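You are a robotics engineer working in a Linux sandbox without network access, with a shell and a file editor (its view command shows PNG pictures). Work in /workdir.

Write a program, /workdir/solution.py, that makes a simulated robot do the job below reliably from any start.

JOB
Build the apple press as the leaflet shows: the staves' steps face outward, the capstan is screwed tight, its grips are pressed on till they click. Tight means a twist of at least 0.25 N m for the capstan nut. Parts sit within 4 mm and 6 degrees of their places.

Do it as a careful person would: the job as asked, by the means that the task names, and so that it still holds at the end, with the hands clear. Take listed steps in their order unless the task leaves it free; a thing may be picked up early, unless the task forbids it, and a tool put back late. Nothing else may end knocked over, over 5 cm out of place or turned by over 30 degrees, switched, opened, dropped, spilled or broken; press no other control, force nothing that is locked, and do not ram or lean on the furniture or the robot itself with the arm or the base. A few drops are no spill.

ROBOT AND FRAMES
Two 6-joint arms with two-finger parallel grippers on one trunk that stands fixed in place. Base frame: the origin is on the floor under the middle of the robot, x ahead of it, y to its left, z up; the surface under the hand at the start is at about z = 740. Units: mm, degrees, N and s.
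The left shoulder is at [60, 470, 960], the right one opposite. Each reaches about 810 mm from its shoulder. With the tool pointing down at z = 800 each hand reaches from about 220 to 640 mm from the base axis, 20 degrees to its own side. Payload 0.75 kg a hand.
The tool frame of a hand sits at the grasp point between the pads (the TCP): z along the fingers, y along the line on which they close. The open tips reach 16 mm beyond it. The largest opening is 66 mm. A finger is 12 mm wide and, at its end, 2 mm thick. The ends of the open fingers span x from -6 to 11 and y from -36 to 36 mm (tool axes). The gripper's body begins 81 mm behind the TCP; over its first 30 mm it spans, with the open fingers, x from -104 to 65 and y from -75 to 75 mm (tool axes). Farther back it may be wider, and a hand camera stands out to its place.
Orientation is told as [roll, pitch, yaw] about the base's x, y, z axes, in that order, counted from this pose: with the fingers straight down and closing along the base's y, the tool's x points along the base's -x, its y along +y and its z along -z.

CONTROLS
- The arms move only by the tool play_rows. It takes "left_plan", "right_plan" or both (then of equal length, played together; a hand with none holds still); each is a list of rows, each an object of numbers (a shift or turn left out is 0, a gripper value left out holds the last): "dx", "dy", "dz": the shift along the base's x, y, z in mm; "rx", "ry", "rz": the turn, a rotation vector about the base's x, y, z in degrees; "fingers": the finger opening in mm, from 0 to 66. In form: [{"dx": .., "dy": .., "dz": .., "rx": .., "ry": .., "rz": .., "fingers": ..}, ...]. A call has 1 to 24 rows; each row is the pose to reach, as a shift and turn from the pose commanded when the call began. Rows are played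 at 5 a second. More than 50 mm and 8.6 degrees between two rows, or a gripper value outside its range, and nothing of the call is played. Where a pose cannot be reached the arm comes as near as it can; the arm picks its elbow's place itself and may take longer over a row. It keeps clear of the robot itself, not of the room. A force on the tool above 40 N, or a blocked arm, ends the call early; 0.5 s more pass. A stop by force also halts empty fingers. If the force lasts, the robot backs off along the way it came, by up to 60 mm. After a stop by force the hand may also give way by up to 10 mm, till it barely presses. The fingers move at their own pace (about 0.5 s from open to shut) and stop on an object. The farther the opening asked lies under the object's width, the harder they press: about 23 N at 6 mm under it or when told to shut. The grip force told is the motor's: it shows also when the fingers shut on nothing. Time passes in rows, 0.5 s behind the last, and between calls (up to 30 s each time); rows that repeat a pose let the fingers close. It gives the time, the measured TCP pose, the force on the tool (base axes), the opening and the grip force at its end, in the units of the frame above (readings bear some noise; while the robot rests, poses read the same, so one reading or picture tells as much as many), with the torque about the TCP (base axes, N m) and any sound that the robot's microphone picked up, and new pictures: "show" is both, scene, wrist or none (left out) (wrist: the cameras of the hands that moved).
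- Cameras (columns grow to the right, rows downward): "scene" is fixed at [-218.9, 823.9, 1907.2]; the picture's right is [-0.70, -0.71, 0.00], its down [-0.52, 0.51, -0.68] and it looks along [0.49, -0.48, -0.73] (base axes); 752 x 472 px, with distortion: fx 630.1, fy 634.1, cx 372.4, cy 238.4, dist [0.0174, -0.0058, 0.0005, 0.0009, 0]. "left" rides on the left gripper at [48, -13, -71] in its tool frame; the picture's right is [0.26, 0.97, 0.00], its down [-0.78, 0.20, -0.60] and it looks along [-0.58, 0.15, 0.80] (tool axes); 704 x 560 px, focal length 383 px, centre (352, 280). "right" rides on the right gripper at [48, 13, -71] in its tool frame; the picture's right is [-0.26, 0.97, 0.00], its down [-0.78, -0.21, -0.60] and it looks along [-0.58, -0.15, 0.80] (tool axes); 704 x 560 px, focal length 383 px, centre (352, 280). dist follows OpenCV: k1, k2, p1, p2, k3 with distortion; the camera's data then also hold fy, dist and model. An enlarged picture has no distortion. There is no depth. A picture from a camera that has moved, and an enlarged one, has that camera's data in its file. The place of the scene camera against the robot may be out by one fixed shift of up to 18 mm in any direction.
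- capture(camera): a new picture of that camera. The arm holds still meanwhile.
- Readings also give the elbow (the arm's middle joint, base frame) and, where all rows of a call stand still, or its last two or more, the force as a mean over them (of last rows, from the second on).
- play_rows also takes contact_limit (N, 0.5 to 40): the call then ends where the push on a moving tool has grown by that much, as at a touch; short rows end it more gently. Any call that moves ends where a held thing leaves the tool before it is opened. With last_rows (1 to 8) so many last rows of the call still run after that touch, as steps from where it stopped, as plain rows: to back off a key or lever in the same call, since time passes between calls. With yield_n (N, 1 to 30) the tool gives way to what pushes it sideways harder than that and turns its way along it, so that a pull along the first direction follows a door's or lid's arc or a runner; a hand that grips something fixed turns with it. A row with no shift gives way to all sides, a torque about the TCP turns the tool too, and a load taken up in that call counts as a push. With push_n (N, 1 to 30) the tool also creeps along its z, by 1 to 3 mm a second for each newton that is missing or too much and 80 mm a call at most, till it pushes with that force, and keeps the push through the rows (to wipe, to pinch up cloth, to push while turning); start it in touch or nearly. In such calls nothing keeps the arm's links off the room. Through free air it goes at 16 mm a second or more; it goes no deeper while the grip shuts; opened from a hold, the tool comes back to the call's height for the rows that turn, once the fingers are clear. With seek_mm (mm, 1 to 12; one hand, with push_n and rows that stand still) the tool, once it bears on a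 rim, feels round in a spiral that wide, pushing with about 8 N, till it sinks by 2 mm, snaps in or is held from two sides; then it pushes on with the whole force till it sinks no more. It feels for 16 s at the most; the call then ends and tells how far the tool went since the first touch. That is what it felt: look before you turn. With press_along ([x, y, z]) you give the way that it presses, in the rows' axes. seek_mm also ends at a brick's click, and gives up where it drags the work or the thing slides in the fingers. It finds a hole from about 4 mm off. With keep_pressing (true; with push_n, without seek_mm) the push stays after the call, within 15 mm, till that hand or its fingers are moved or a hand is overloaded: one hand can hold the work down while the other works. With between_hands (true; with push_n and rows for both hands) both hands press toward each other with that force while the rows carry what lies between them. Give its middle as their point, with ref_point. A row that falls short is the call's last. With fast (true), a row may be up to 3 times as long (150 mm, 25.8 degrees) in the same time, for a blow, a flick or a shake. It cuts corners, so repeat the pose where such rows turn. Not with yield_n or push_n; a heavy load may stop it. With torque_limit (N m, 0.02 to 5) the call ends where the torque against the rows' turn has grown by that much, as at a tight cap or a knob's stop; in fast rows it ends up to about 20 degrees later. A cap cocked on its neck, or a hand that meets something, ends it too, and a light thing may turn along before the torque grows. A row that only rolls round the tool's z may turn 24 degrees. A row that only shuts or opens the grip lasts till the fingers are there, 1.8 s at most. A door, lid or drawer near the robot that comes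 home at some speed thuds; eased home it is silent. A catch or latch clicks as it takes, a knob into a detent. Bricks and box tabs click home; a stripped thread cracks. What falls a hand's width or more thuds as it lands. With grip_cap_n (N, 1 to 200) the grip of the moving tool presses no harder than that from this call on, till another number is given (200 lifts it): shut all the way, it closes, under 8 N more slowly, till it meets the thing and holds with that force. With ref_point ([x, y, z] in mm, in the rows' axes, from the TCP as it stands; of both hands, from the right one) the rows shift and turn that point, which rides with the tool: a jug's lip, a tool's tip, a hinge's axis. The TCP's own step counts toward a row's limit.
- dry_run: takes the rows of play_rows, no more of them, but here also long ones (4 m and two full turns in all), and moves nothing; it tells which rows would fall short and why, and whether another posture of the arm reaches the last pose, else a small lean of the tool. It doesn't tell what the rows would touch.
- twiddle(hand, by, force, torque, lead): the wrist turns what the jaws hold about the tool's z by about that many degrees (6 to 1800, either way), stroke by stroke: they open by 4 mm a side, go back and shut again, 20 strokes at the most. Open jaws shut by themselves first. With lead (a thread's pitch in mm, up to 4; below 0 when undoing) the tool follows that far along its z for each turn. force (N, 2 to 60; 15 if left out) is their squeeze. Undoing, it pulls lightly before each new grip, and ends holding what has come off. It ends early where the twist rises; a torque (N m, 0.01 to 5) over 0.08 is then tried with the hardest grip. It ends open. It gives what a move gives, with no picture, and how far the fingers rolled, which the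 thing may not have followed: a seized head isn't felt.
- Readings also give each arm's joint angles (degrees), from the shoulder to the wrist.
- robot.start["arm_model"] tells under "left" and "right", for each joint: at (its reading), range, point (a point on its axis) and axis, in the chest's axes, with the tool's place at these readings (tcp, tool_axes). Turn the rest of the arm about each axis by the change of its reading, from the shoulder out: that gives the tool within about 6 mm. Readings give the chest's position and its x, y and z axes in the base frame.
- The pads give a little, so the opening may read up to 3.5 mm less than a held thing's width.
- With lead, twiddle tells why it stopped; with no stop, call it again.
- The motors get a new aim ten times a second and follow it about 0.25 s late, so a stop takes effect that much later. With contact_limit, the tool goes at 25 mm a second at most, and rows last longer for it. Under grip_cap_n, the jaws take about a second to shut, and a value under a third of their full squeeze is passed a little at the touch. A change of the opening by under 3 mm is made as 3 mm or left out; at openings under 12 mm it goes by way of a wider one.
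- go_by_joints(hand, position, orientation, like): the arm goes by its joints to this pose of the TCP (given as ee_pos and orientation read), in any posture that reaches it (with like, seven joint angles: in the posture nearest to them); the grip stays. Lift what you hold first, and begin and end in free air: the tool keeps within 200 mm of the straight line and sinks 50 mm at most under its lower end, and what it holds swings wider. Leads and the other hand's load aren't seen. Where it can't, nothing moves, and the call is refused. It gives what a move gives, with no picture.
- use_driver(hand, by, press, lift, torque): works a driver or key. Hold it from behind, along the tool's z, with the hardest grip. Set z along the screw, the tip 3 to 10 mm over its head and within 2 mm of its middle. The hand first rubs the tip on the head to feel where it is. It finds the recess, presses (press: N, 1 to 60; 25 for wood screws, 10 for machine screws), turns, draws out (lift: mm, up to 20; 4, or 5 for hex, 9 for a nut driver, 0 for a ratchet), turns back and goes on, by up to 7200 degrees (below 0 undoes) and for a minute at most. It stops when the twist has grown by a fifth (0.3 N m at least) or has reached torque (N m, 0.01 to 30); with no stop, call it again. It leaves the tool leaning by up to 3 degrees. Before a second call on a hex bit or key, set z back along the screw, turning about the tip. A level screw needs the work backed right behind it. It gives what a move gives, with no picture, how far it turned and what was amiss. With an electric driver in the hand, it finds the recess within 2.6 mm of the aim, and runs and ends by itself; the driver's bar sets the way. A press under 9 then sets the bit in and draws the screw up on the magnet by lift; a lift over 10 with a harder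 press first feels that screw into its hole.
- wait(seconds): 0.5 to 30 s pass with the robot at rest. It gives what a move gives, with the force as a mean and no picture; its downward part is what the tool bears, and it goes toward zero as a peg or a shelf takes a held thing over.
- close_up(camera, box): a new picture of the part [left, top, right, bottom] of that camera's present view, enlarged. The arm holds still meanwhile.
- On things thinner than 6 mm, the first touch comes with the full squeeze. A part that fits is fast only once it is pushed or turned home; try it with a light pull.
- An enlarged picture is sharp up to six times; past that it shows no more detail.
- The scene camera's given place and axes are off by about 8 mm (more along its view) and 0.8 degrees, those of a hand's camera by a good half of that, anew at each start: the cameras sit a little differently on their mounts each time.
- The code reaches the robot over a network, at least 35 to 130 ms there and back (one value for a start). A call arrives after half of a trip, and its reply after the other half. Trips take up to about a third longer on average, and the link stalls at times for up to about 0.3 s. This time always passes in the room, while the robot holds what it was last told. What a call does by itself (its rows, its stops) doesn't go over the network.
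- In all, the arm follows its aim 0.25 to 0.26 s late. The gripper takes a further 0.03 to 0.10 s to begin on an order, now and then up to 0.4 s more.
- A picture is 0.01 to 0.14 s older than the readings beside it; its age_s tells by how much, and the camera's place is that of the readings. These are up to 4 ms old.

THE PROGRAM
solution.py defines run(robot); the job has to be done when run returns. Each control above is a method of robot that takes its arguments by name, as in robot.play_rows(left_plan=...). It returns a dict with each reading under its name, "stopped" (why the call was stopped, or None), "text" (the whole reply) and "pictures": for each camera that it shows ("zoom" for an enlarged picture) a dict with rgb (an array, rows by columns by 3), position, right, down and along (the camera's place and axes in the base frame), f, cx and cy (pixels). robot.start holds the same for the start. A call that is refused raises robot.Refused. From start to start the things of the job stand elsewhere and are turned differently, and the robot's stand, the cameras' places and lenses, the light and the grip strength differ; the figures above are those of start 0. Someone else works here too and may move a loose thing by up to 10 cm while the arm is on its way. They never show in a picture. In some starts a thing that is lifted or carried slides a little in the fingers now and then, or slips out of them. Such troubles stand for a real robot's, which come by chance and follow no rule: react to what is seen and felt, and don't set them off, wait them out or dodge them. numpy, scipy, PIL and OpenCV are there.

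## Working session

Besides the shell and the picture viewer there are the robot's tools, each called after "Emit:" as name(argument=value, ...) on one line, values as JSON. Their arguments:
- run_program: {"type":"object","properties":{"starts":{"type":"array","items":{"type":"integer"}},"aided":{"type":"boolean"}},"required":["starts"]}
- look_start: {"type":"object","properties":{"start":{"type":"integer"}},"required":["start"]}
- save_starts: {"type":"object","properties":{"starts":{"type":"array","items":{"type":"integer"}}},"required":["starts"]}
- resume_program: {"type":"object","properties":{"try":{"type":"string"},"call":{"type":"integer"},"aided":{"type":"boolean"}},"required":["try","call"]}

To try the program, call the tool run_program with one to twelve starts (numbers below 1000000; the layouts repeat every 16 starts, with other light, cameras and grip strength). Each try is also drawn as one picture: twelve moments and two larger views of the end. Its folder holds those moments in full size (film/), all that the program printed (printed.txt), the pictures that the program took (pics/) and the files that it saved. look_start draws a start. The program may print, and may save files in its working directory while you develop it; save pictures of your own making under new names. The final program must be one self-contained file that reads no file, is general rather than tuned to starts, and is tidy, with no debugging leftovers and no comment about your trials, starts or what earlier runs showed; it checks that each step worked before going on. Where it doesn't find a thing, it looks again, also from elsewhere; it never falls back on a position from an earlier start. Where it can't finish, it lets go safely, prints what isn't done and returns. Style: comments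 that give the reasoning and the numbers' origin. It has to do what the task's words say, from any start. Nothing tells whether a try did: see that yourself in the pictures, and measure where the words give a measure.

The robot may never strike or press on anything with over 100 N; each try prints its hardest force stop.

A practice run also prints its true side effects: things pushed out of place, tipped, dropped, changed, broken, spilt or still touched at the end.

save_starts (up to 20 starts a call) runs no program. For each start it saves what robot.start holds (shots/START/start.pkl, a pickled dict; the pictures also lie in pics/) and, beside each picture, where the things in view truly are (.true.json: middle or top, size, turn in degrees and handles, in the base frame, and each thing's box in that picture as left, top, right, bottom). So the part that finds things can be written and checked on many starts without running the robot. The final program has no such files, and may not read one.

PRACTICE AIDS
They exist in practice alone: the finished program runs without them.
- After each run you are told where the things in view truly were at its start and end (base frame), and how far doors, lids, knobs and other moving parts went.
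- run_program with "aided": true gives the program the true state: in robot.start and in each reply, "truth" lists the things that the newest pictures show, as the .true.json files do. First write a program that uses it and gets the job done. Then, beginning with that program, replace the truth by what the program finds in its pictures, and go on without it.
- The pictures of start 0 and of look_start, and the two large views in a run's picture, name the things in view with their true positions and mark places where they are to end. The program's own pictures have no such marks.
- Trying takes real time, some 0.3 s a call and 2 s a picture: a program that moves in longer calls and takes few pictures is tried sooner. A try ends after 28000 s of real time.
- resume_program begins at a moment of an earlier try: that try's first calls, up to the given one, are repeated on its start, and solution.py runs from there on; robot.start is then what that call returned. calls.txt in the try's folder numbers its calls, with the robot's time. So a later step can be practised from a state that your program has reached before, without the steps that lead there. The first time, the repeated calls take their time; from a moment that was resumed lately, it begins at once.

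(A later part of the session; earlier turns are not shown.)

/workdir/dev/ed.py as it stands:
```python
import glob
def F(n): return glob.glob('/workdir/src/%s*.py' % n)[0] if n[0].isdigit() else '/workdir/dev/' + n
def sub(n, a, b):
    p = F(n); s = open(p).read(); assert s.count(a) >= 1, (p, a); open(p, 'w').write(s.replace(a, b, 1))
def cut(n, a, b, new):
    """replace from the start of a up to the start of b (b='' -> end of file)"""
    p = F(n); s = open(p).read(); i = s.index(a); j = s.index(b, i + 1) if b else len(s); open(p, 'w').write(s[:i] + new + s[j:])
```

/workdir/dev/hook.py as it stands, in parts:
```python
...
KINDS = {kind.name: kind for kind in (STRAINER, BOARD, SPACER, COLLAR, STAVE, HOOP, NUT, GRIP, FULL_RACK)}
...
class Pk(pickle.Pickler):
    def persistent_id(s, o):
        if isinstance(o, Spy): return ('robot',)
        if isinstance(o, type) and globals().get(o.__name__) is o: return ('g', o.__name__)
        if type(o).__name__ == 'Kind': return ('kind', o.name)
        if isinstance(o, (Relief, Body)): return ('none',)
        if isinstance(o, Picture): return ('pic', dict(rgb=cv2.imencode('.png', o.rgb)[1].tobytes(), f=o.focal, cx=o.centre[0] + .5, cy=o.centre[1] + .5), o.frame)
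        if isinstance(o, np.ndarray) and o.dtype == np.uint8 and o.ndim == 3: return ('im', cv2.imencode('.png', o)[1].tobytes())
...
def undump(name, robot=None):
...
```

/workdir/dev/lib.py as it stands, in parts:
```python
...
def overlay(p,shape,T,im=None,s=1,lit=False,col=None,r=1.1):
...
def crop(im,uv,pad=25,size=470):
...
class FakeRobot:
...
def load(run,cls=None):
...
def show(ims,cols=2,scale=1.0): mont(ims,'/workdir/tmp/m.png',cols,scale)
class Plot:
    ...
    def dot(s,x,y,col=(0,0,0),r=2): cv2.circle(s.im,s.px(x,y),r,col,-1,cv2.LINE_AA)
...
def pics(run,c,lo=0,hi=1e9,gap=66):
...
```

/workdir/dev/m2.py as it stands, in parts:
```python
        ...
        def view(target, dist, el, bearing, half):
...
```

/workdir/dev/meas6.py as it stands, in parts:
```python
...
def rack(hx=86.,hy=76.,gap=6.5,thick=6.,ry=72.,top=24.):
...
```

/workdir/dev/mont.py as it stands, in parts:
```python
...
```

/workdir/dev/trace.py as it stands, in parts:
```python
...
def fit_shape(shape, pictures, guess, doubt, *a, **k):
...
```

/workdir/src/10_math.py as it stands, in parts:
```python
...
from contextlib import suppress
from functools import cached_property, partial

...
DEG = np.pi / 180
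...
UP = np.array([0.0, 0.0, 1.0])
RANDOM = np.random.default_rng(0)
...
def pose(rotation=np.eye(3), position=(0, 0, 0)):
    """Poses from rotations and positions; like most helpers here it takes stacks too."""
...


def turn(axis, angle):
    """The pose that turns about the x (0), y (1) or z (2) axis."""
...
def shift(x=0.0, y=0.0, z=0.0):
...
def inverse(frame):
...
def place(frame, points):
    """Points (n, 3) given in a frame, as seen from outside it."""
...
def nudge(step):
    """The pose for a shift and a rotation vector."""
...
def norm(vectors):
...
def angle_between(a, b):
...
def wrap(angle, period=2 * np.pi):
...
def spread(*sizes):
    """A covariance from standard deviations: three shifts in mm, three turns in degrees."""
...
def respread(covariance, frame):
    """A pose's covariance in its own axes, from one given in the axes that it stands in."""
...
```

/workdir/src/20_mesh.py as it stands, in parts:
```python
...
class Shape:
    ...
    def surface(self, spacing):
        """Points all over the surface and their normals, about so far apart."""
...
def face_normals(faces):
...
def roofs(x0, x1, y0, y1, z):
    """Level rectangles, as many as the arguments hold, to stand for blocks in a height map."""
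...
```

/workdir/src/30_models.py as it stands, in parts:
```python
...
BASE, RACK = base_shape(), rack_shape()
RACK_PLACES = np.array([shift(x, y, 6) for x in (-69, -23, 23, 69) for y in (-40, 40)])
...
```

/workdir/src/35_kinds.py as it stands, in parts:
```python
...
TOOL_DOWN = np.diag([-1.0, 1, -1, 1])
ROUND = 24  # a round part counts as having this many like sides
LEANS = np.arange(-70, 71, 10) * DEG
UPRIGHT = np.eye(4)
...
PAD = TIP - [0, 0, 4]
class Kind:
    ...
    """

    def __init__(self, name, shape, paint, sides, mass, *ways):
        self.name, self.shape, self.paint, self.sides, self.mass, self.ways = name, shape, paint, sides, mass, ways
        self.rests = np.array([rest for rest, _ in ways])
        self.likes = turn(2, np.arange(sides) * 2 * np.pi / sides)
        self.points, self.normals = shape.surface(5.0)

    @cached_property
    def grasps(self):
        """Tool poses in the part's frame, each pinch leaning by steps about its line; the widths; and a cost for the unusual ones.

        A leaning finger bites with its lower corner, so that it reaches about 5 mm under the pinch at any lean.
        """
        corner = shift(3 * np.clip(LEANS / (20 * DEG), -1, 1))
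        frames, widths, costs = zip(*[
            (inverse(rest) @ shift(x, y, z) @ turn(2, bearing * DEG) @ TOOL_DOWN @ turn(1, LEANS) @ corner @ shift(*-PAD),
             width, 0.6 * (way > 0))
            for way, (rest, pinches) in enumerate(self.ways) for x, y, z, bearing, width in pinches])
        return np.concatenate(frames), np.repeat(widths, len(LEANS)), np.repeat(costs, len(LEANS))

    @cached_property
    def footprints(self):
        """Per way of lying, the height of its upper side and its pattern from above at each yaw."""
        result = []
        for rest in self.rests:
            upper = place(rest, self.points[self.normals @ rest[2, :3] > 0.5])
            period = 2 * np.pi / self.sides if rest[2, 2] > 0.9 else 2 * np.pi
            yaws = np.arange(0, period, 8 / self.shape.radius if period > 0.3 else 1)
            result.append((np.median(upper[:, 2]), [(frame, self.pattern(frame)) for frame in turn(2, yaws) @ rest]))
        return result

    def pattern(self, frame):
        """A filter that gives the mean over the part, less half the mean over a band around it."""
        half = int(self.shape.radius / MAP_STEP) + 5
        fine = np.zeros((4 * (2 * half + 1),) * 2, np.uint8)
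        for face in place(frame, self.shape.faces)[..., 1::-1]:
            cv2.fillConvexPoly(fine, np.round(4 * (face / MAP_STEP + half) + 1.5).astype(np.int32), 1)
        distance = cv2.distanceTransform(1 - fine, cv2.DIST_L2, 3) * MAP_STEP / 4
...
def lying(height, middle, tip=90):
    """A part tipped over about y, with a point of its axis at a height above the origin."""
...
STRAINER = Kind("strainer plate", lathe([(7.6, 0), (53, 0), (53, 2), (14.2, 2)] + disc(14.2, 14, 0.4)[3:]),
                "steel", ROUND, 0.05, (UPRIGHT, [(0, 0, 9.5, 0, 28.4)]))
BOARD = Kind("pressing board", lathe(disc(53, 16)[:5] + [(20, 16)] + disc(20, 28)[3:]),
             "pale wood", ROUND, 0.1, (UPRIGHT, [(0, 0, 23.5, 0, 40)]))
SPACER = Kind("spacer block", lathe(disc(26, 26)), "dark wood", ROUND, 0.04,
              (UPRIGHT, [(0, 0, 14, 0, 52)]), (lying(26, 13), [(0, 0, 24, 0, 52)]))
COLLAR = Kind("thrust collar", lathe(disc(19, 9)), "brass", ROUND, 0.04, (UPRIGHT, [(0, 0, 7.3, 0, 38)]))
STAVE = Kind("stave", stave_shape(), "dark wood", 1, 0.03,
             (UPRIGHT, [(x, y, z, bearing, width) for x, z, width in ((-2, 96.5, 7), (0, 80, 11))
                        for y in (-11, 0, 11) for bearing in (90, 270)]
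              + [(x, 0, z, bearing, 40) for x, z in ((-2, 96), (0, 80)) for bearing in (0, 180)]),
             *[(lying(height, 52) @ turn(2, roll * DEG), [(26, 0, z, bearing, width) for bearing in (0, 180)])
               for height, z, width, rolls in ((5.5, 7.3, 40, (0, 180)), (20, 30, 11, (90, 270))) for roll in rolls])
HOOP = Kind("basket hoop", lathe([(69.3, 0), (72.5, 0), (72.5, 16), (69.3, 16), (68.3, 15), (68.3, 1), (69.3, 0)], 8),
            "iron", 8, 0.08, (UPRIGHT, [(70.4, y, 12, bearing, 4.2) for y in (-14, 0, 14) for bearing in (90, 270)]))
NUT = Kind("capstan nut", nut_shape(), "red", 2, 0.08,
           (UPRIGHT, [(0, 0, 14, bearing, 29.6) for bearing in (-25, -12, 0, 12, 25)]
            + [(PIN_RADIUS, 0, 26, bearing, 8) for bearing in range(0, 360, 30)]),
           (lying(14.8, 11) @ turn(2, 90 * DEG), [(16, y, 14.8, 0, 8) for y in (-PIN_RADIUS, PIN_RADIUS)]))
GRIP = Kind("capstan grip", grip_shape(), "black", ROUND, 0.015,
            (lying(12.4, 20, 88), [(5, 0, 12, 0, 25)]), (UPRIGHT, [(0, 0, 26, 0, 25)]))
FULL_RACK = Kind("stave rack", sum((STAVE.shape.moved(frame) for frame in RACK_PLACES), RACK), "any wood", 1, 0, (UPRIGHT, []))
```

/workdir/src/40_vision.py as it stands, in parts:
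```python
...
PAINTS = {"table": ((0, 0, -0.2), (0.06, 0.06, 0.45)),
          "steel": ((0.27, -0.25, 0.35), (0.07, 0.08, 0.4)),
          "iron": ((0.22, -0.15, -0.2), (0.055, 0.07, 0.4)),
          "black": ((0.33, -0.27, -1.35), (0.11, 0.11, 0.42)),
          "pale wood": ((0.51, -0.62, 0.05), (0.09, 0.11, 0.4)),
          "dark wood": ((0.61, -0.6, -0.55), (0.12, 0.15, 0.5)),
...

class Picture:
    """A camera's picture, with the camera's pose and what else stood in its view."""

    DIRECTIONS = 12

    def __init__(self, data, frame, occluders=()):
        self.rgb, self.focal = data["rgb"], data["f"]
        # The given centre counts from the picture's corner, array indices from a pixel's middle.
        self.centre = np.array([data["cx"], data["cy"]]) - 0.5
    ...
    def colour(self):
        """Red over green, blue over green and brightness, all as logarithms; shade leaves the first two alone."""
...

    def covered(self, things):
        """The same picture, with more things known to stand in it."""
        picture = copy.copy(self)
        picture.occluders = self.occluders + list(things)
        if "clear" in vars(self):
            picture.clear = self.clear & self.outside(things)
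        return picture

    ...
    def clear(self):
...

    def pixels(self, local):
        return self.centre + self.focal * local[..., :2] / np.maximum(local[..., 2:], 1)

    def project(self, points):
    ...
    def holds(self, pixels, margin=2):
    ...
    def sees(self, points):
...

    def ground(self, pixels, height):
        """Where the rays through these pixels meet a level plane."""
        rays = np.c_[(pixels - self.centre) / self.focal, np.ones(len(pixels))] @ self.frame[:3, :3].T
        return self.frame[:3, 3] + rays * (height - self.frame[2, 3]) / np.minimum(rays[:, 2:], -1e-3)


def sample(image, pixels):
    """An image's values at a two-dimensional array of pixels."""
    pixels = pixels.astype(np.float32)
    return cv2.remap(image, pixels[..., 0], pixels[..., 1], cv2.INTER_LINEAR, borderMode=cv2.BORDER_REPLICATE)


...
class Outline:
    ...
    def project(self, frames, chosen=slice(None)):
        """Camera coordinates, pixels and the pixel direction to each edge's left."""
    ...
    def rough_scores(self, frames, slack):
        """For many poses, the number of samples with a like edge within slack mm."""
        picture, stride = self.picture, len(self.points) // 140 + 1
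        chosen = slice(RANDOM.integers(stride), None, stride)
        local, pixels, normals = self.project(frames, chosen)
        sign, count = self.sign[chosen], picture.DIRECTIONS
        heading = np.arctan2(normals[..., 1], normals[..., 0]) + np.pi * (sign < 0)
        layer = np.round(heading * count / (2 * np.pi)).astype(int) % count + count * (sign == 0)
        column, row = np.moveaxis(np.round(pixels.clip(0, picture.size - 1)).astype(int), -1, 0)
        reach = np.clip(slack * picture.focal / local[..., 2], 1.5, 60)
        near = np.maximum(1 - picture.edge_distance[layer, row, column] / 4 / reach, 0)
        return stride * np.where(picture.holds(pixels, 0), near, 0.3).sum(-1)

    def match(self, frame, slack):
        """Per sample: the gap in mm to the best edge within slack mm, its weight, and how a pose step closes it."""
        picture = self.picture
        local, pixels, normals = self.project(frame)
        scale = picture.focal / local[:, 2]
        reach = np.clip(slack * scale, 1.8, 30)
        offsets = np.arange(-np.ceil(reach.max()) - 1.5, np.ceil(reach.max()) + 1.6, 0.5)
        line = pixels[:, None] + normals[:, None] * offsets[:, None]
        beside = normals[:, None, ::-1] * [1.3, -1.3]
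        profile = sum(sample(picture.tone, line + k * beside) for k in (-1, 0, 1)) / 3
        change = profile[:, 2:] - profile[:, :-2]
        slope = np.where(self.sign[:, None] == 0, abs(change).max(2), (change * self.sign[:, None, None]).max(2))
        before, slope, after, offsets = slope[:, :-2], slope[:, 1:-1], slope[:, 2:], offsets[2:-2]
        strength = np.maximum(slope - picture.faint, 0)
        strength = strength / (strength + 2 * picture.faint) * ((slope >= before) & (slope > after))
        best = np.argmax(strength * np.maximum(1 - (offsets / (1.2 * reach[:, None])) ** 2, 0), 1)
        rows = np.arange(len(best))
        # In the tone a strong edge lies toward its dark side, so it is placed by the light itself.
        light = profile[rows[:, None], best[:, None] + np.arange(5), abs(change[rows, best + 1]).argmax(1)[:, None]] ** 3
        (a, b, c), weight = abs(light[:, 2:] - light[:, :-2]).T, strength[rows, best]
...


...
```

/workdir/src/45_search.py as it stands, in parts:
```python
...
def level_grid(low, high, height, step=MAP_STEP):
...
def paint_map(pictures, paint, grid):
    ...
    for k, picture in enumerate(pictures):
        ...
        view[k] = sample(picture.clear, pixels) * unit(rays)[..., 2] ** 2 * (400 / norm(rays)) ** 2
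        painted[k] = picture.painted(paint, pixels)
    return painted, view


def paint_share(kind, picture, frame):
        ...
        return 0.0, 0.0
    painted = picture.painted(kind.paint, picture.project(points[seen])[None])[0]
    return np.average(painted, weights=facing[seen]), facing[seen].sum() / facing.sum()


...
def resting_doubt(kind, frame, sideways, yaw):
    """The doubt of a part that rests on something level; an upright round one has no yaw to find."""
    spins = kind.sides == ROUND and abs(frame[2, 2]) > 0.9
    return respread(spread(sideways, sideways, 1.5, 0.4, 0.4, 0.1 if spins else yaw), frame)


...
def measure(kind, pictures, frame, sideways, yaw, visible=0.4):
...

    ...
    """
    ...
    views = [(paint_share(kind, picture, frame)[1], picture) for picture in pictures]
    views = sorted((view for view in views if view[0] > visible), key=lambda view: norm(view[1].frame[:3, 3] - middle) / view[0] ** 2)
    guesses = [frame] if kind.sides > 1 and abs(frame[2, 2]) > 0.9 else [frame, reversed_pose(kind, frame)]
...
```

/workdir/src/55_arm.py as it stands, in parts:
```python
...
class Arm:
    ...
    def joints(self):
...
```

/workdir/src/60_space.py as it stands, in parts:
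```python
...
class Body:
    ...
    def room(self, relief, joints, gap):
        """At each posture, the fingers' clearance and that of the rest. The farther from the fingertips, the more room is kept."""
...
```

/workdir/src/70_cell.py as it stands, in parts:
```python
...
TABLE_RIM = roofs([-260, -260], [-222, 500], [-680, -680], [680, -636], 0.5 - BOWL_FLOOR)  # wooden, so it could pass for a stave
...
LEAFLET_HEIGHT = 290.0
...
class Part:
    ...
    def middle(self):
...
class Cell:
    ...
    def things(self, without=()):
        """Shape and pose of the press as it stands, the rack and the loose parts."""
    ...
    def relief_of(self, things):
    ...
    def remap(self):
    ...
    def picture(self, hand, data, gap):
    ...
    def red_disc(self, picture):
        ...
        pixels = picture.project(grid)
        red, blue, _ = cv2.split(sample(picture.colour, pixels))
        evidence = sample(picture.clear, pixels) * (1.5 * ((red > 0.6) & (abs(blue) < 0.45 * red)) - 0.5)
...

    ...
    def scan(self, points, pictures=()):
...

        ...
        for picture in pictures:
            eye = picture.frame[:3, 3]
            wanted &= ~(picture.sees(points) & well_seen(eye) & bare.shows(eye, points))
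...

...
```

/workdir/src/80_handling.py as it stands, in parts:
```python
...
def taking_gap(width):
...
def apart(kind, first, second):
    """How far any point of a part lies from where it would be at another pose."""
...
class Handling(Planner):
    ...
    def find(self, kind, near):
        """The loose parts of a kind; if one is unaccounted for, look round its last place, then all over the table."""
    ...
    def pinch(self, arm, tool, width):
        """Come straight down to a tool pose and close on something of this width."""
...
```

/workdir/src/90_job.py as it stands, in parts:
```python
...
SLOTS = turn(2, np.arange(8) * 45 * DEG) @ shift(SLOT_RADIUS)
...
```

```bash
cd /workdir; cat > dev/world.py <<'E'
from lib import *
LAY=pickle.load(open('/workdir/tmp/layouts.pkl','rb'))
def world(n,cls=None):
    c=(cls or Job)(FakeRobot(n)); T=LAY[n]
    st=np.array([t['centre'] for t in T if t['name']=='stave']); rc=(st.min(0)+st.max(0))[:2]/2
    c.calibration.values[24:28]=[rc[0]+120,rc[1]-250,792,0]; c.rack=shift(*rc,740)@turn(2,np.pi)
    c.loose=[Part(STAVE,c.rack@s) for s in RACK_PLACES]
    for t in T:
        if t['name'] in ('stave','leaflet'): continue
        k=KINDS[t['name']]; f=turn(2,t['yaw']*DEG)@k.rests[0]
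        m=place(f,k.shape.middle[None])[0]; c.loose.append(Part(k,shift(t['centre'][0]-m[0],t['centre'][1]-m[1],740)@f))
    c.blocks=roofs(rc[0]+120+195,1000,rc[1]-250-300,rc[1]-250+200,740+LEAFLET_HEIGHT)
    c.remap(); return c
def state(c,kind):
    """the press as it stands when this kind is wanted"""
    order=[(STRAINER,shift(z=0)),(BOARD,shift(z=14)),(SPACER,shift(z=42)),(SPACER,shift(z=68)),(COLLAR,shift(z=94))]+[(STAVE,s) for s in SLOTS]+[(HOOP,shift(z=89)),(NUT,shift(z=103)),(GRIP,None)]
    c.built=[]
    for k,f in order:
        if k is kind: break
        c.built.append(Part(k,f))
    return c
E
cat > /tmp/a.py <<'E'
from world import *
import __main__
def best(c,part,relief,lift):
    out=[]
    for arm in c.arms.values():
        g,w,_=part.kind.grasps
        likes=part.kind.likes if part.kind.sides<24 else turn(2,np.arange(72)*5*DEG)
        T=(part.frame@likes[:,None]@g).reshape(-1,4,4); w=np.tile(w,len(likes))
        q=arm.geometry.joints(T); H=arm.HIGHEST.copy(); H[1]=lift*DEG; L=arm.LOWEST.copy(); L[2]=20*DEG
        ok=(abs(T[:,2,1])<.2)&(T[:,2,2]<.3)&((q>L)&(q<H)).all(1)
        if not ok.any(): out.append('-'); continue
        f,r=c.bodies[arm.hand].room(relief,q[ok],taking_gap(w[ok])); k=np.argmax(np.minimum(f+2,r))
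        out.append('%.0f/%.0f@%.0f'%(f[k],r[k],np.arccos(-T[ok][k,2,2])/DEG))
    return ' '.join(out)
import lib
lib.LEANS=np.arange(-70,71,3.5)*DEG
for n in range(16):
    c=world(n)
    for p in list(c.loose):
        if p.kind is STAVE or min(norm((a.geometry.shoulder-p.middle)[:2]) for a in c.arms.values())<655: continue
        c.built=[]; r0=c.relief_of(c.things()); state(c,p.kind); r1=c.relief_of(c.things())
        print(n,p.kind.name[-6:],'| bare67',best(c,p,r0,67),'| bare70',best(c,p,r0,70),'| then67',best(c,p,r1,67),'| then70',best(c,p,r1,70))
E
dev/x /tmp/a.py
```

```text
0 an nut | bare67 -8/9@21 5/10@60 | bare70 3/6@52 5/10@60 | then67 -52/-70@21 5/10@60 | then70 3/-4@52 5/10@60
1 collar | bare67 - 2/6@35 | bare70 - 2/6@32 | then67 - 2/6@35 | then70 - 2/6@32
1 n grip | bare67 - 2/-189@20 | bare70 - 3/-188@20 | then67 - 2/-189@20 | then70 - 3/-188@20
4  block | bare67 - 6/17@32 | bare70 - 6/17@32 | then67 - 6/17@32 | then70 - 6/17@32
4 an nut | bare67 -37/-33@49 4/17@46 | bare70 -36/-26@46 5/17@21 | then67 -103/-77@38 4/17@46 | then70 -103/-77@38 4/17@46
5 t hoop | bare67 6/17@42 - | bare70 6/17@42 - | then67 6/17@42 - | then70 6/17@42 -
6 n grip | bare67 - - | bare70 - - | then67 - - | then70 - -
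7 collar | bare67 - 2/17@24 | bare70 - 2/17@21 | then67 - 2/17@24 | then70 - 2/17@21
7 an nut | bare67 -17/-16@32 3/8@63 | bare70 -1/-11@28 3/8@63 | then67 -23/-80@35 3/8@63 | then70 5/-54@52 3/8@63
7 n grip | bare67 - 6/17@42 | bare70 - 6/17@42 | then67 - 6/17@42 | then70 - 6/17@42
9 an nut | bare67 -5/-6@32 - | bare70 -5/-6@32 - | then67 -91/-87@49 - | then70 -22/-78@42 -
10 collar | bare67 -18/-23@32 2/10@52 | bare70 2/-5@32 2/10@52 | then67 2/-23@32 2/10@52 | then70 -23/-6@32 2/10@52
11  board | bare67 - 3/6@63 | bare70 - 3/6@63 | then67 - 3/6@63 | then70 - 3/6@63
11 collar | bare67 -38/-47@46 - | bare70 -30/-35@38 - | then67 -38/-47@46 - | then70 -30/-35@38 -
12  block | bare67 6/17@32 - | bare70 6/17@32 - | then67 6/17@32 - | then70 6/17@32 -
13 n grip | bare67 - - | bare70 - - | then67 - - | then70 - -
14 an nut | bare67 - 5/17@38 | bare70 - 5/17@38 | then67 - 5/17@38 | then70 - 5/17@38
15 collar | bare67 - 2/4@49 | bare70 - 2/4@49 | then67 - 2/4@49 | then70 - 2/4@49
```

```bash
cd /workdir; cp -r src tmp/src_037
cd dev; cat > /tmp/e.py <<'E'
from ed import *
cut('40','class Picture:','    def covered(self','''class Image:
    """The colours of a picture, at half its size."""

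    def __init__(self, rgb):
        self.rgb = rgb
        # Red over green, blue over green and brightness, all as logarithms; shade leaves the first two alone.
        red, green, blue = cv2.split(np.log(cv2.pyrDown(rgb.astype(np.float32)) + 6))
        self.colour = cv2.merge([red - green, blue - green, (red + green + blue) / 3])
        # The table is the one blue thing in view.
        colours = self.colour[::2, ::2].reshape(-1, 3)
        colours = colours[colours[:, 2] >= min(3.9, colours[:, 2].max())]
        blueness = colours[:, 1] - colours[:, 0]
        self.table_colour = np.median(colours[blueness > np.quantile(blueness, 0.95) - 0.15], 0)

    def colours(self, pixels):
        return sample(self.colour, pixels / 2)

    def suits(self, paint, pixels):
        """How well the colour at these pixels suits a paint, from 0 to 1."""
        mean, scatter = PAINTS[paint]
        return np.clip(2.8 - norm((self.colours(pixels) - self.table_colour - mean) / scatter), 0, 1)

    def painted(self, paint, pixels):
        """The same, but anything other than the table's colour counts half for a part, since a glint hides any paint."""
        table = self.suits("table", pixels)
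        return table if paint == "table" else np.maximum(self.suits(paint, pixels), 0.5 - 0.5 * table)


class Edges:
    """The edges in an image."""

    DIRECTIONS = 12

    def __init__(self, image):
        # The root of the colour, in which grain is as strong in light as in shade.
        self.tone = np.sqrt(cv2.GaussianBlur(image.rgb.astype(np.float32), (0, 0), 0.8) + 15) / 5
        slopes = [cv2.Sobel(self.tone, -1, *order, scale=1 / 8) for order in ((1, 0), (0, 1))]
        steepest = np.argmax(slopes[0] ** 2 + slopes[1] ** 2, 2)[..., None]
        across, down = (np.take_along_axis(slope, steepest, 2)[..., 0] for slope in slopes)
        # The least slope that stands out of the grain.
        self.faint = max(0.008, 4 * float(np.quantile(np.hypot(across, down)[::4, ::4], 0.3)))
        whole = ((slope * 2e4).clip(-3e4, 3e4).astype(np.int16) for slope in (across, down))
        self.found = cv2.Canny(*whole, 2e4 * self.faint, 3.5e4 * self.faint, L2gradient=True) > 0
        self.headings = np.arctan2(down[self.found], across[self.found])

    def distances(self, period, wanted=True):
        """Quarter pixels to the nearest wanted edge, per direction in which it brightens; with a period of half a turn, either way."""
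        maps = []
        for heading in np.arange(0, period - 0.01, 2 * np.pi / self.DIRECTIONS):
            empty = np.ones(self.found.shape, bool)
            empty[self.found] = abs(wrap(self.headings - heading, period)) > 24 * DEG
            empty = (empty | np.logical_not(wanted)).astype(np.uint8)
            maps.append((cv2.distanceTransform(empty, cv2.DIST_L2, 3).clip(0, 63) * 4).astype(np.uint8))
        return np.array(maps)

    @cached_property
    def directed(self):
        return self.distances(2 * np.pi)


edges_of = lru_cache(5)(Edges)  # they take much memory, so only the latest are kept


class Picture:
    """A camera's picture, with the camera's pose and what else stood in its view."""

    def __init__(self, data, frame, occluders=()):
        self.image, self.focal = Image(data["rgb"]), data["f"]
        # The given centre counts from the picture's corner, array indices from a pixel's middle.
        self.centre = np.array([data["cx"], data["cy"]]) - 0.5
        self.size = np.array(data["rgb"].shape[1::-1])
        self.frame, self.occluders = frame, list(occluders)

    @property
    def eye(self):
        return self.frame[:3, 3]

''')
cut('40','    @cached_property\n    def slopes','    def pixels(self','')
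cut('40','        sign, count = self.sign[chosen], picture.DIRECTIONS','        return stride *','''        sign, count, maps = self.sign[chosen], Edges.DIRECTIONS, edges_of(picture.image).directed
        heading = np.arctan2(normals[..., 1], normals[..., 0]) + np.pi * (sign < 0)
        layer = np.round(heading * count / (2 * np.pi)).astype(int)
        column, row = np.moveaxis(np.round(pixels.clip(0, picture.size - 1)).astype(int), -1, 0)
        distance = np.minimum(maps[layer % count, row, column], maps[(layer + count // 2 * (sign == 0)) % count, row, column])
        near = np.maximum(1 - distance / 4 / np.clip(slack * picture.focal / local[..., 2], 1.5, 60), 0)
''')
sub('40','        picture = self.picture\n        local, pixels, normals = self.project(frame)','        picture, edges = self.picture, edges_of(self.picture.image)\n        local, pixels, normals = self.project(frame)')
sub('40','sample(picture.tone','sample(edges.tone')
sub('40','slope - picture.faint','slope - edges.faint'); sub('40','2 * picture.faint','2 * edges.faint')
cut('40','\n    def ground(self','\n\ndef sample','')
sub('10','cached_property, partial','cached_property, lru_cache, partial')
sub('45','picture.painted(paint','picture.image.painted(paint'); sub('45','picture.painted(kind','picture.image.painted(kind')
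sub('70','sample(picture.colour, pixels)','picture.image.colours(pixels)')
import re
for n in ('40','45','70','80'):
    s=open(F(n)).read(); s=s.replace('picture.frame[:3, 3]','picture.eye').replace('view[1].frame[:3, 3]','view[1].eye'); open(F(n),'w').write(s)
sub('lib.py','p.rgb[','p.image.rgb[')
sub('hook.py','o.rgb)[1]','o.image.rgb)[1]')
E
./x /tmp/e.py; grep -n "ground(" ../src/*; cat > ../src/47_hunt.py <<'E'


# ---------------------------------------------------------------- finding a part that lies anyhow

def family(paint):
    return "any wood" if "wood" in paint else paint


def render(picture, things):
    """Per pixel: one over the depth of the nearest of these things, its number counted from 1, and its face's normal."""
    width, height = picture.size
    nearness, owner = np.zeros((height, width), np.float32), np.zeros((height, width), np.uint8)
    normals = np.zeros((height, width, 3), np.float32)
    across, down = ((np.arange(size) - centre) / picture.focal for size, centre in zip(picture.size, picture.centre))
    for number, (shape, frame) in enumerate(things, 1):
        local = place(inverse(picture.frame) @ frame, shape.faces)
        local = local[(dot(face_normals(local), local[:, 0]) < -0.01) & (local[..., 2].min(1) > 5)]
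        for face, normal, corners in zip(local, face_normals(local), picture.pixels(local)):
            (left, top), (right, bottom) = np.clip([corners.min(0), corners.max(0) + 2], 0, picture.size).astype(int)
            if left < right and top < bottom:
                mask, window = np.zeros((bottom - top, right - left), np.uint8), np.s_[top:bottom, left:right]
                cv2.fillConvexPoly(mask, np.round(16 * (corners - [left, top])).astype(np.int32), 1, shift=4)
                plane = (normal[0] * across[left:right] + normal[1] * down[top:bottom, None] + normal[2]) / (normal @ face[0])
                plane = mask * plane.clip(1 / face[:, 2].max(), 1 / face[:, 2].min())
                nearer = plane > nearness[window]
                nearness[window][nearer], owner[window][nearer], normals[window][nearer] = plane[nearer], number, normal
    return nearness, owner, normals


class Clues:
    """What a picture shows of a kind's paint, and of edges, that the known things don't explain."""

    def __init__(self, picture, kind, things):
        self.picture, self.shape = picture, kind.shape
        self.nearness, owner, normals = render(picture, things)

        def span(values):
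            return cv2.morphologyEx(values, cv2.MORPH_GRADIENT, np.ones((3, 3)))

        borders = (span(owner) > 0) | (span(normals).max(2) > 0.4) | (span(self.nearness) > 0.04 * self.nearness)
        self.unexplained = cv2.dilate(borders.astype(np.uint8), np.ones((3, 3))) == 0
        # The evidence is 1 for the part's paint where another is due, -1 for that other, and 0 where the two are alike.
        paints = np.array(["table"] + [family(PAINT_OF.get(shape, "any wood")) for shape, _ in things])
        pixels = np.indices(picture.size // 2).T * 2.0
        due = sum(picture.image.suits(paint, pixels) * (paints == paint)[owner[::2, ::2]] for paint in set(paints))
        evidence = picture.image.suits(family(kind.paint), pixels) - np.maximum(due, picture.image.suits("table", pixels))
        self.evidence = np.where(self.unexplained[::2, ::2], evidence, np.minimum(evidence, 0)).astype(np.float32)

    @cached_property
    def distances(self):
        return edges_of(self.picture.image).distances(np.pi, self.unexplained)

    def look_up(self, local):
        """For points in the camera's frame: row, column, and whether they lie in plain view."""
        column, row = np.moveaxis(np.round(self.picture.pixels(local).clip(0, self.picture.size - 1)).astype(int), -1, 0)
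        return row, column, (self.picture.clear[row, column] > 0) & (self.nearness[row, column] * (local[..., 2] - 3) < 1)

    def edge_scores(self, frames, slack):
        """For many poses, the share of the outline that has an edge within slack mm, less what chance gives."""
        edges = self.shape.edges[RANDOM.permutation(len(self.shape.edges))[:200]]
        points, tangents, left, right = edges[dot(np.cross(edges[:, 2], edges[:, 3]), edges[:, 1]) > 0].transpose(1, 0, 2)
        to_camera = inverse(self.picture.frame) @ frames
        left_seen, right_seen = (inverse(to_camera)[:, :3, 3] @ side.T > dot(side, points) for side in (left, right))
        which, k = np.nonzero((left_seen != right_seen) | left_seen & (dot(left, right) < 0.85))
        local, heading = place(to_camera, points)[which, k], (tangents @ to_camera[:, :3, :3].transpose(0, 2, 1))[which, k]
        along = heading[:, :2] * local[:, 2:] - local[:, :2] * heading[:, 2:]
        layer = np.round(np.arctan2(-along[:, 0], along[:, 1]) * len(self.distances) / np.pi).astype(int) % len(self.distances)
        row, column, seen = self.look_up(local)
        near = np.maximum(1 - self.distances[layer, row, column] / 4 / np.clip(slack * self.picture.focal / local[:, 2], 2, 60), 0)
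        return np.bincount(which, seen * (near - 0.2), len(frames)) * len(frames) / len(which)


def paint_evidence(clues, points):
    """Whether the part fills these points, from -1 to 1. One picture that sees past a point outweighs three that don't."""
    total, views = np.zeros((2,) + points.shape[:-1])
    for clue in clues:
        row, column, seen = clue.look_up(place(inverse(clue.picture.frame), points))
        evidence = clue.evidence[row // 2, column // 2] * seen
        total, views = total + np.minimum(evidence, 3 * evidence), views + seen
    return np.maximum(total / np.maximum(views, 2), -1)


def suspects(kind, clues, relief, low, high, count):
    """The places, likeliest first, at which a kind's paint lies unexplained on the table or on top of things."""
    grid = level_grid(low, high, 0.0, 4)
    grid[..., 2] = relief.height(grid)
    best = np.max([paint_evidence(clues, grid + rise * UP) for rise in (2, 7, 14, 24)], 0).clip(0)
    best = cv2.GaussianBlur(best * (grid[..., 2] < relief.table + 200), (0, 0), kind.shape.radius / 8)
    found = []
    while len(found) < count and best.max() > 0.03:
        found.append(grid[np.unravel_index(best.argmax(), best.shape)] + 10 * UP)
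        best[norm((grid - found[-1])[..., :2]) < kind.shape.radius + 25] = 0
    return found


def hunt(kind, clues, relief, spot, step=3.0):
    """Likely poses of a part near a spot, the best first.

    Random poses are bred to fill the space that has the part's paint in every picture, and
    then to lay their outlines on the pictures' edges. They are handled about the part's middle.
    """
    reach, middle = kind.shape.radius + 50, shift(*kind.shape.middle)
    floor = level_grid(spot - reach, spot + reach, relief.table, step)
    top = min(relief.height(floor).max(), relief.table + 180) + 1.5 * kind.shape.radius
    grid = floor[:, :, None] + np.arange(1, top - relief.table, step)[:, None] * UP
    volume = np.where(grid[..., 2] > relief.height(grid) - 3, paint_evidence(clues, grid), -1)
    volume = np.pad(volume, 1, constant_values=-0.7)
    points = place(inverse(middle), kind.points - 1.0 * kind.normals)[RANDOM.permutation(len(kind.points))[:48]]
    extent = np.diag(points.std(0))

    def bulk(frames):
        cells = np.clip((place(frames, points) - grid[0, 0, 0]) / step + 1.5, 0, np.array(volume.shape) - 1).astype(int)
        return volume[cells[..., 0], cells[..., 1], cells[..., 2]].mean(1)

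    def unlike(frames, scores, cell, count):
        """The best pose of each cell of a grid over place and attitude, in which a part and its flips fall together."""
        frames = frames[np.argsort(-scores)[:20 * count]]
        attitude = (frames[:, :3, :3] @ extent @ frames[:, :3, :3].transpose(0, 2, 1)).reshape(-1, 9)
        first = np.unique(np.round(np.c_[frames[:, :3, 3], attitude] / cell), axis=0, return_index=True)[1]
        return frames[np.sort(first)[:count]]

    def bred(frames, sway, count):
        steps = RANDOM.normal(size=(count, 6)) * sway * np.repeat([1, 1.5 / kind.shape.radius], 3) * RANDOM.uniform(0.3, 1, (count, 1))
        return np.r_[frames, frames[RANDOM.integers(len(frames), size=count)] @ nudge(steps)]

    # Half of the poses start from the usual ways of lying, half from any attitude.
    count, chance = 30000, np.maximum(volume[1:-1, 1:-1, 1:-1].ravel() + 0.05, 1e-4) ** 2
    attitudes = np.r_[turn(2, RANDOM.uniform(0, 2 * np.pi, count)) @ pose(kind.rests[RANDOM.integers(len(kind.rests), size=count), :3, :3]),
                      pose(Rotation.from_quat(RANDOM.normal(size=(count, 4))).as_matrix())]
    frames = (pose(position=grid.reshape(-1, 3)[RANDOM.choice(len(chance), 2 * count, p=chance / chance.sum())])
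              @ attitudes @ pose(position=-points[RANDOM.integers(len(points), size=2 * count)]))
    for sway in (9, 6):
        frames = bred(unlike(frames, bulk(frames), 12, 1500), sway, count)
    frames = unlike(frames, bulk(frames), 5, 6000)
    for slack in (7, 6, 5, 4, 3, 2.5, 2, 1.5):
        scores = sum(clue.edge_scores(frames @ inverse(middle), slack) for clue in clues) / len(clues) + 0.3 * bulk(frames)
        best = unlike(frames, scores, 1.5 * slack, 30 * int(slack))
        frames = bred(best, 0.7 * slack, 3000)
    return unlike(best, -np.arange(len(best)), 12, 3) @ inverse(middle)


def fit_any_way(kind, pictures, frame):
    """The best fit to several pictures near a pose or any of its flips that the part's shape tells apart."""
    middle = shift(*kind.shape.middle)
    guesses = [kind.plain(frame @ middle @ flip @ inverse(middle)) for flip in kind.flips]
    doubt = spread(1.5, 1.5, 1.5, 3, 3, 0.1 if kind.sides == ROUND else 3)
    return max((fit_shape(kind.shape, pictures, guess, doubt, tries=400) for guess in guesses), key=lambda fit: fit.share)
E
cat > /tmp/e.py <<'E'
from ed import *
cut('35','        self.points, self.normals = shape.surface(5.0)','    @cached_property\n    def footprints','''        self.points, self.normals = shape.surface(5.0)
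        self.skin = KDTree(shape.surface(1.5)[0])
        # The half turns about its middle that leave it in much the same space, but not looking the same.
        about_x = shift(*shape.middle) @ turn(0, np.pi) @ shift(*-shape.middle)
        self.reversible = self.skin.query(place(about_x, self.points))[0].max() < 1.5
        self.flips = np.array([UPRIGHT] + [turn(axis, np.pi) for axis in range(0 if self.reversible else 3 if sides == 1 else 1)])

    def plain(self, frame):
        """Of the poses in which the part looks just the same, the one that is most like its ways of lying."""
        if self.reversible and frame[2, 2] < 0:
            frame = frame @ shift(*self.shape.middle) @ turn(0, np.pi) @ shift(*-self.shape.middle)
        if self.sides == ROUND:
            return frame @ turn(2, np.arctan2(-frame[2, 1], -frame[2, 0]))
        return frame @ self.likes[(self.rests[:, 2, :3] @ (frame[2, :3] @ self.likes[:, :3, :3]).T).max(0).argmax()]

    def is_level(self, frame):
        return angle_between(self.rests[:, 2, :3], frame[2, :3]).min() < 3 * DEG

    @cached_property
    def grasps(self):
        """Tool poses in the part's frame, each pinch leaning by steps about its line; the widths; and a cost for the unusual ones.

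        A leaning finger bites with its lower corner, so that it reaches about 5 mm under the pinch at any lean.
        """
        corner = shift(3 * np.clip(LEANS / (20 * DEG), -1, 1))
        frames, widths, costs = zip(*[
            (inverse(rest) @ shift(x, y, z) @ turn(2, bearing * DEG) @ TOOL_DOWN @ turn(1, LEANS) @ corner @ shift(*-PAD),
             width, 0.6 * (way > 0))
            for way, (rest, pinches) in enumerate(self.ways) for x, y, z, bearing, width in pinches])
        return np.concatenate(frames), np.repeat(widths, len(LEANS)), np.repeat(costs, len(LEANS))

''')
cut('35','             *[(lying(height, 52)','HOOP =','''             *[(lying(height, 52) @ turn(2, roll * DEG), [(x, 0, z, bearing, width) for x in along for bearing in (0, 180)])
               for height, along, z, width, rolls in ((5.5, (-34, 0, 24, 40), 7.3, 40, (0, 180)), (20, (-34, 0, 26), 30, 11, (90, 270)))
               for roll in rolls])
''')
sub('35','[(5, 0, 12, 0, 25)]','[(5, 0, 12, 0, 25), (0, 0, 13, 90, 40)]')
open(F('35'),'a').write('PAINT_OF = {BASE: "red", **{kind.shape: kind.paint for kind in (STRAINER, HOOP, COLLAR, NUT, GRIP)}}  # all else is wooden\n')
sub('45','''    """The doubt of a part that rests on something level; an upright round one has no yaw to find."""
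    spins = kind.sides == ROUND and abs(frame[2, 2]) > 0.9
    return respread(spread(sideways, sideways, 1.5, 0.4, 0.4, 0.1 if spins else yaw), frame)''','''    """The doubt of a part at rest; an upright round one has no yaw to find."""
    spins, tilt = kind.sides == ROUND and abs(frame[2, 2]) > 0.9, 0.4 if kind.is_level(frame) else 2.0
    return respread(spread(sideways, sideways, 1.5, tilt, tilt, 0.1 if spins else yaw), frame)''')
E
./x /tmp/e.py; cat > /tmp/a.py <<'E'
from lib import *
print({k.name:(k.reversible,len(k.flips),len(k.grasps[0]) if k.ways[0][1] else 0) for k in KINDS.values()})
def best_views(P,spot,n=4):
    P=[p for p in P if p.sees(spot[None])[0] and p.holds(p.project(spot[None]),40)[0]]
    return sorted(P,key=lambda p:norm(p.eye-spot))[:n]
ims=[]
for run,ckn,lo,hi,kind,near in (('037_start32',449,450,461,STAVE,[297,355,800]),('037_start32',400,401,412,STAVE,[297,355,800]),('037_start34',130,131,205,SPACER,[454,-31,800]),('035_start5',214,215,240,STAVE,[470,395,800])):
    c=undump(f'/workdir/runs/{run}/ck_{ckn:04d}.pkl'); c.blocks=roofs(0,0,0,0,0); c.remap(); P=[p for n,p in pics(run,c,lo,hi)][:8]
    t=time.time(); th=c.things()+[(TABLE_RIM,c.base)]; C=[Clues(p,kind,th) for p in P]; near=np.array(near,float)
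    S=suspects(kind,C,c.relief,near[:2]-140,near[:2]+140,3); print(run,len(P),np.array(S),time.time()-t)
    V=best_views(P,S[0]); F=hunt(kind,[k for k in C if k.picture in V],c.relief,S[0]); print(time.time()-t)
    V=[p.covered(c.things()) for p in V]
    fits=[fit_any_way(kind,V,f) for f in F]
    for f in fits: print('  %.2f/%d'%(f.share,f.count),Part(kind,f.frame).middle,f.frame[2,:3])
    print(time.time()-t); f=max(fits,key=lambda f:f.found*f.share**.5)
    for p in (V+V+V)[:3]: ims.append(crop(overlay(p,kind.shape,f.frame),p.project(place(f.frame,kind.points)),size=260))
    k=[k for k in C if k.picture.image is V[0].image][0]; e=cv2.resize(((k.evidence+1)*127).astype(np.uint8),None,fx=2,fy=2); ims.append(cv2.resize(cv2.cvtColor(e,8),(260,260)))
show(ims,4)
E
./x /tmp/a.py
```

```text
{'strainer plate': (np.False_, 2, 15), 'pressing board': (np.False_, 2, 15), 'spacer block': (np.True_, 1, 30), 'thrust collar': (np.True_, 1, 15), 'stave': (np.False_, 4, 660), 'basket hoop': (np.True_, 1, 90), 'capstan nut': (np.False_, 2, 285), 'capstan grip': (np.False_, 2, 45), 'stave rack': (np.False_, 4, 0)}
037_start32 3 [[181.   307.   874.93]
 [201.   227.   748.68]
 [157.   387.   909.93]] 0.3702535629272461
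2.0798020362854004
  0.51/211 [159.74 297.89 914.07] [ 0.24  0.32 -0.92]
  0.51/205 [159.46 307.3  915.73] [ 0.24  0.27 -0.93]
  0.49/236 [160.34 302.18 911.83] [ 0.23 -0.22  0.95]
3.0078086853027344
037_start32 1 [] 0.13239765167236328Traceback (most recent call last):
  File "/tmp/a.py", line 11, in <module>
    V=best_views(P,S[0]); F=hunt(kind,[k for k in C if k.picture in V],c.relief,S[0]); print(time.time()-t)
                   ~^^^
IndexError: list index out of range
```

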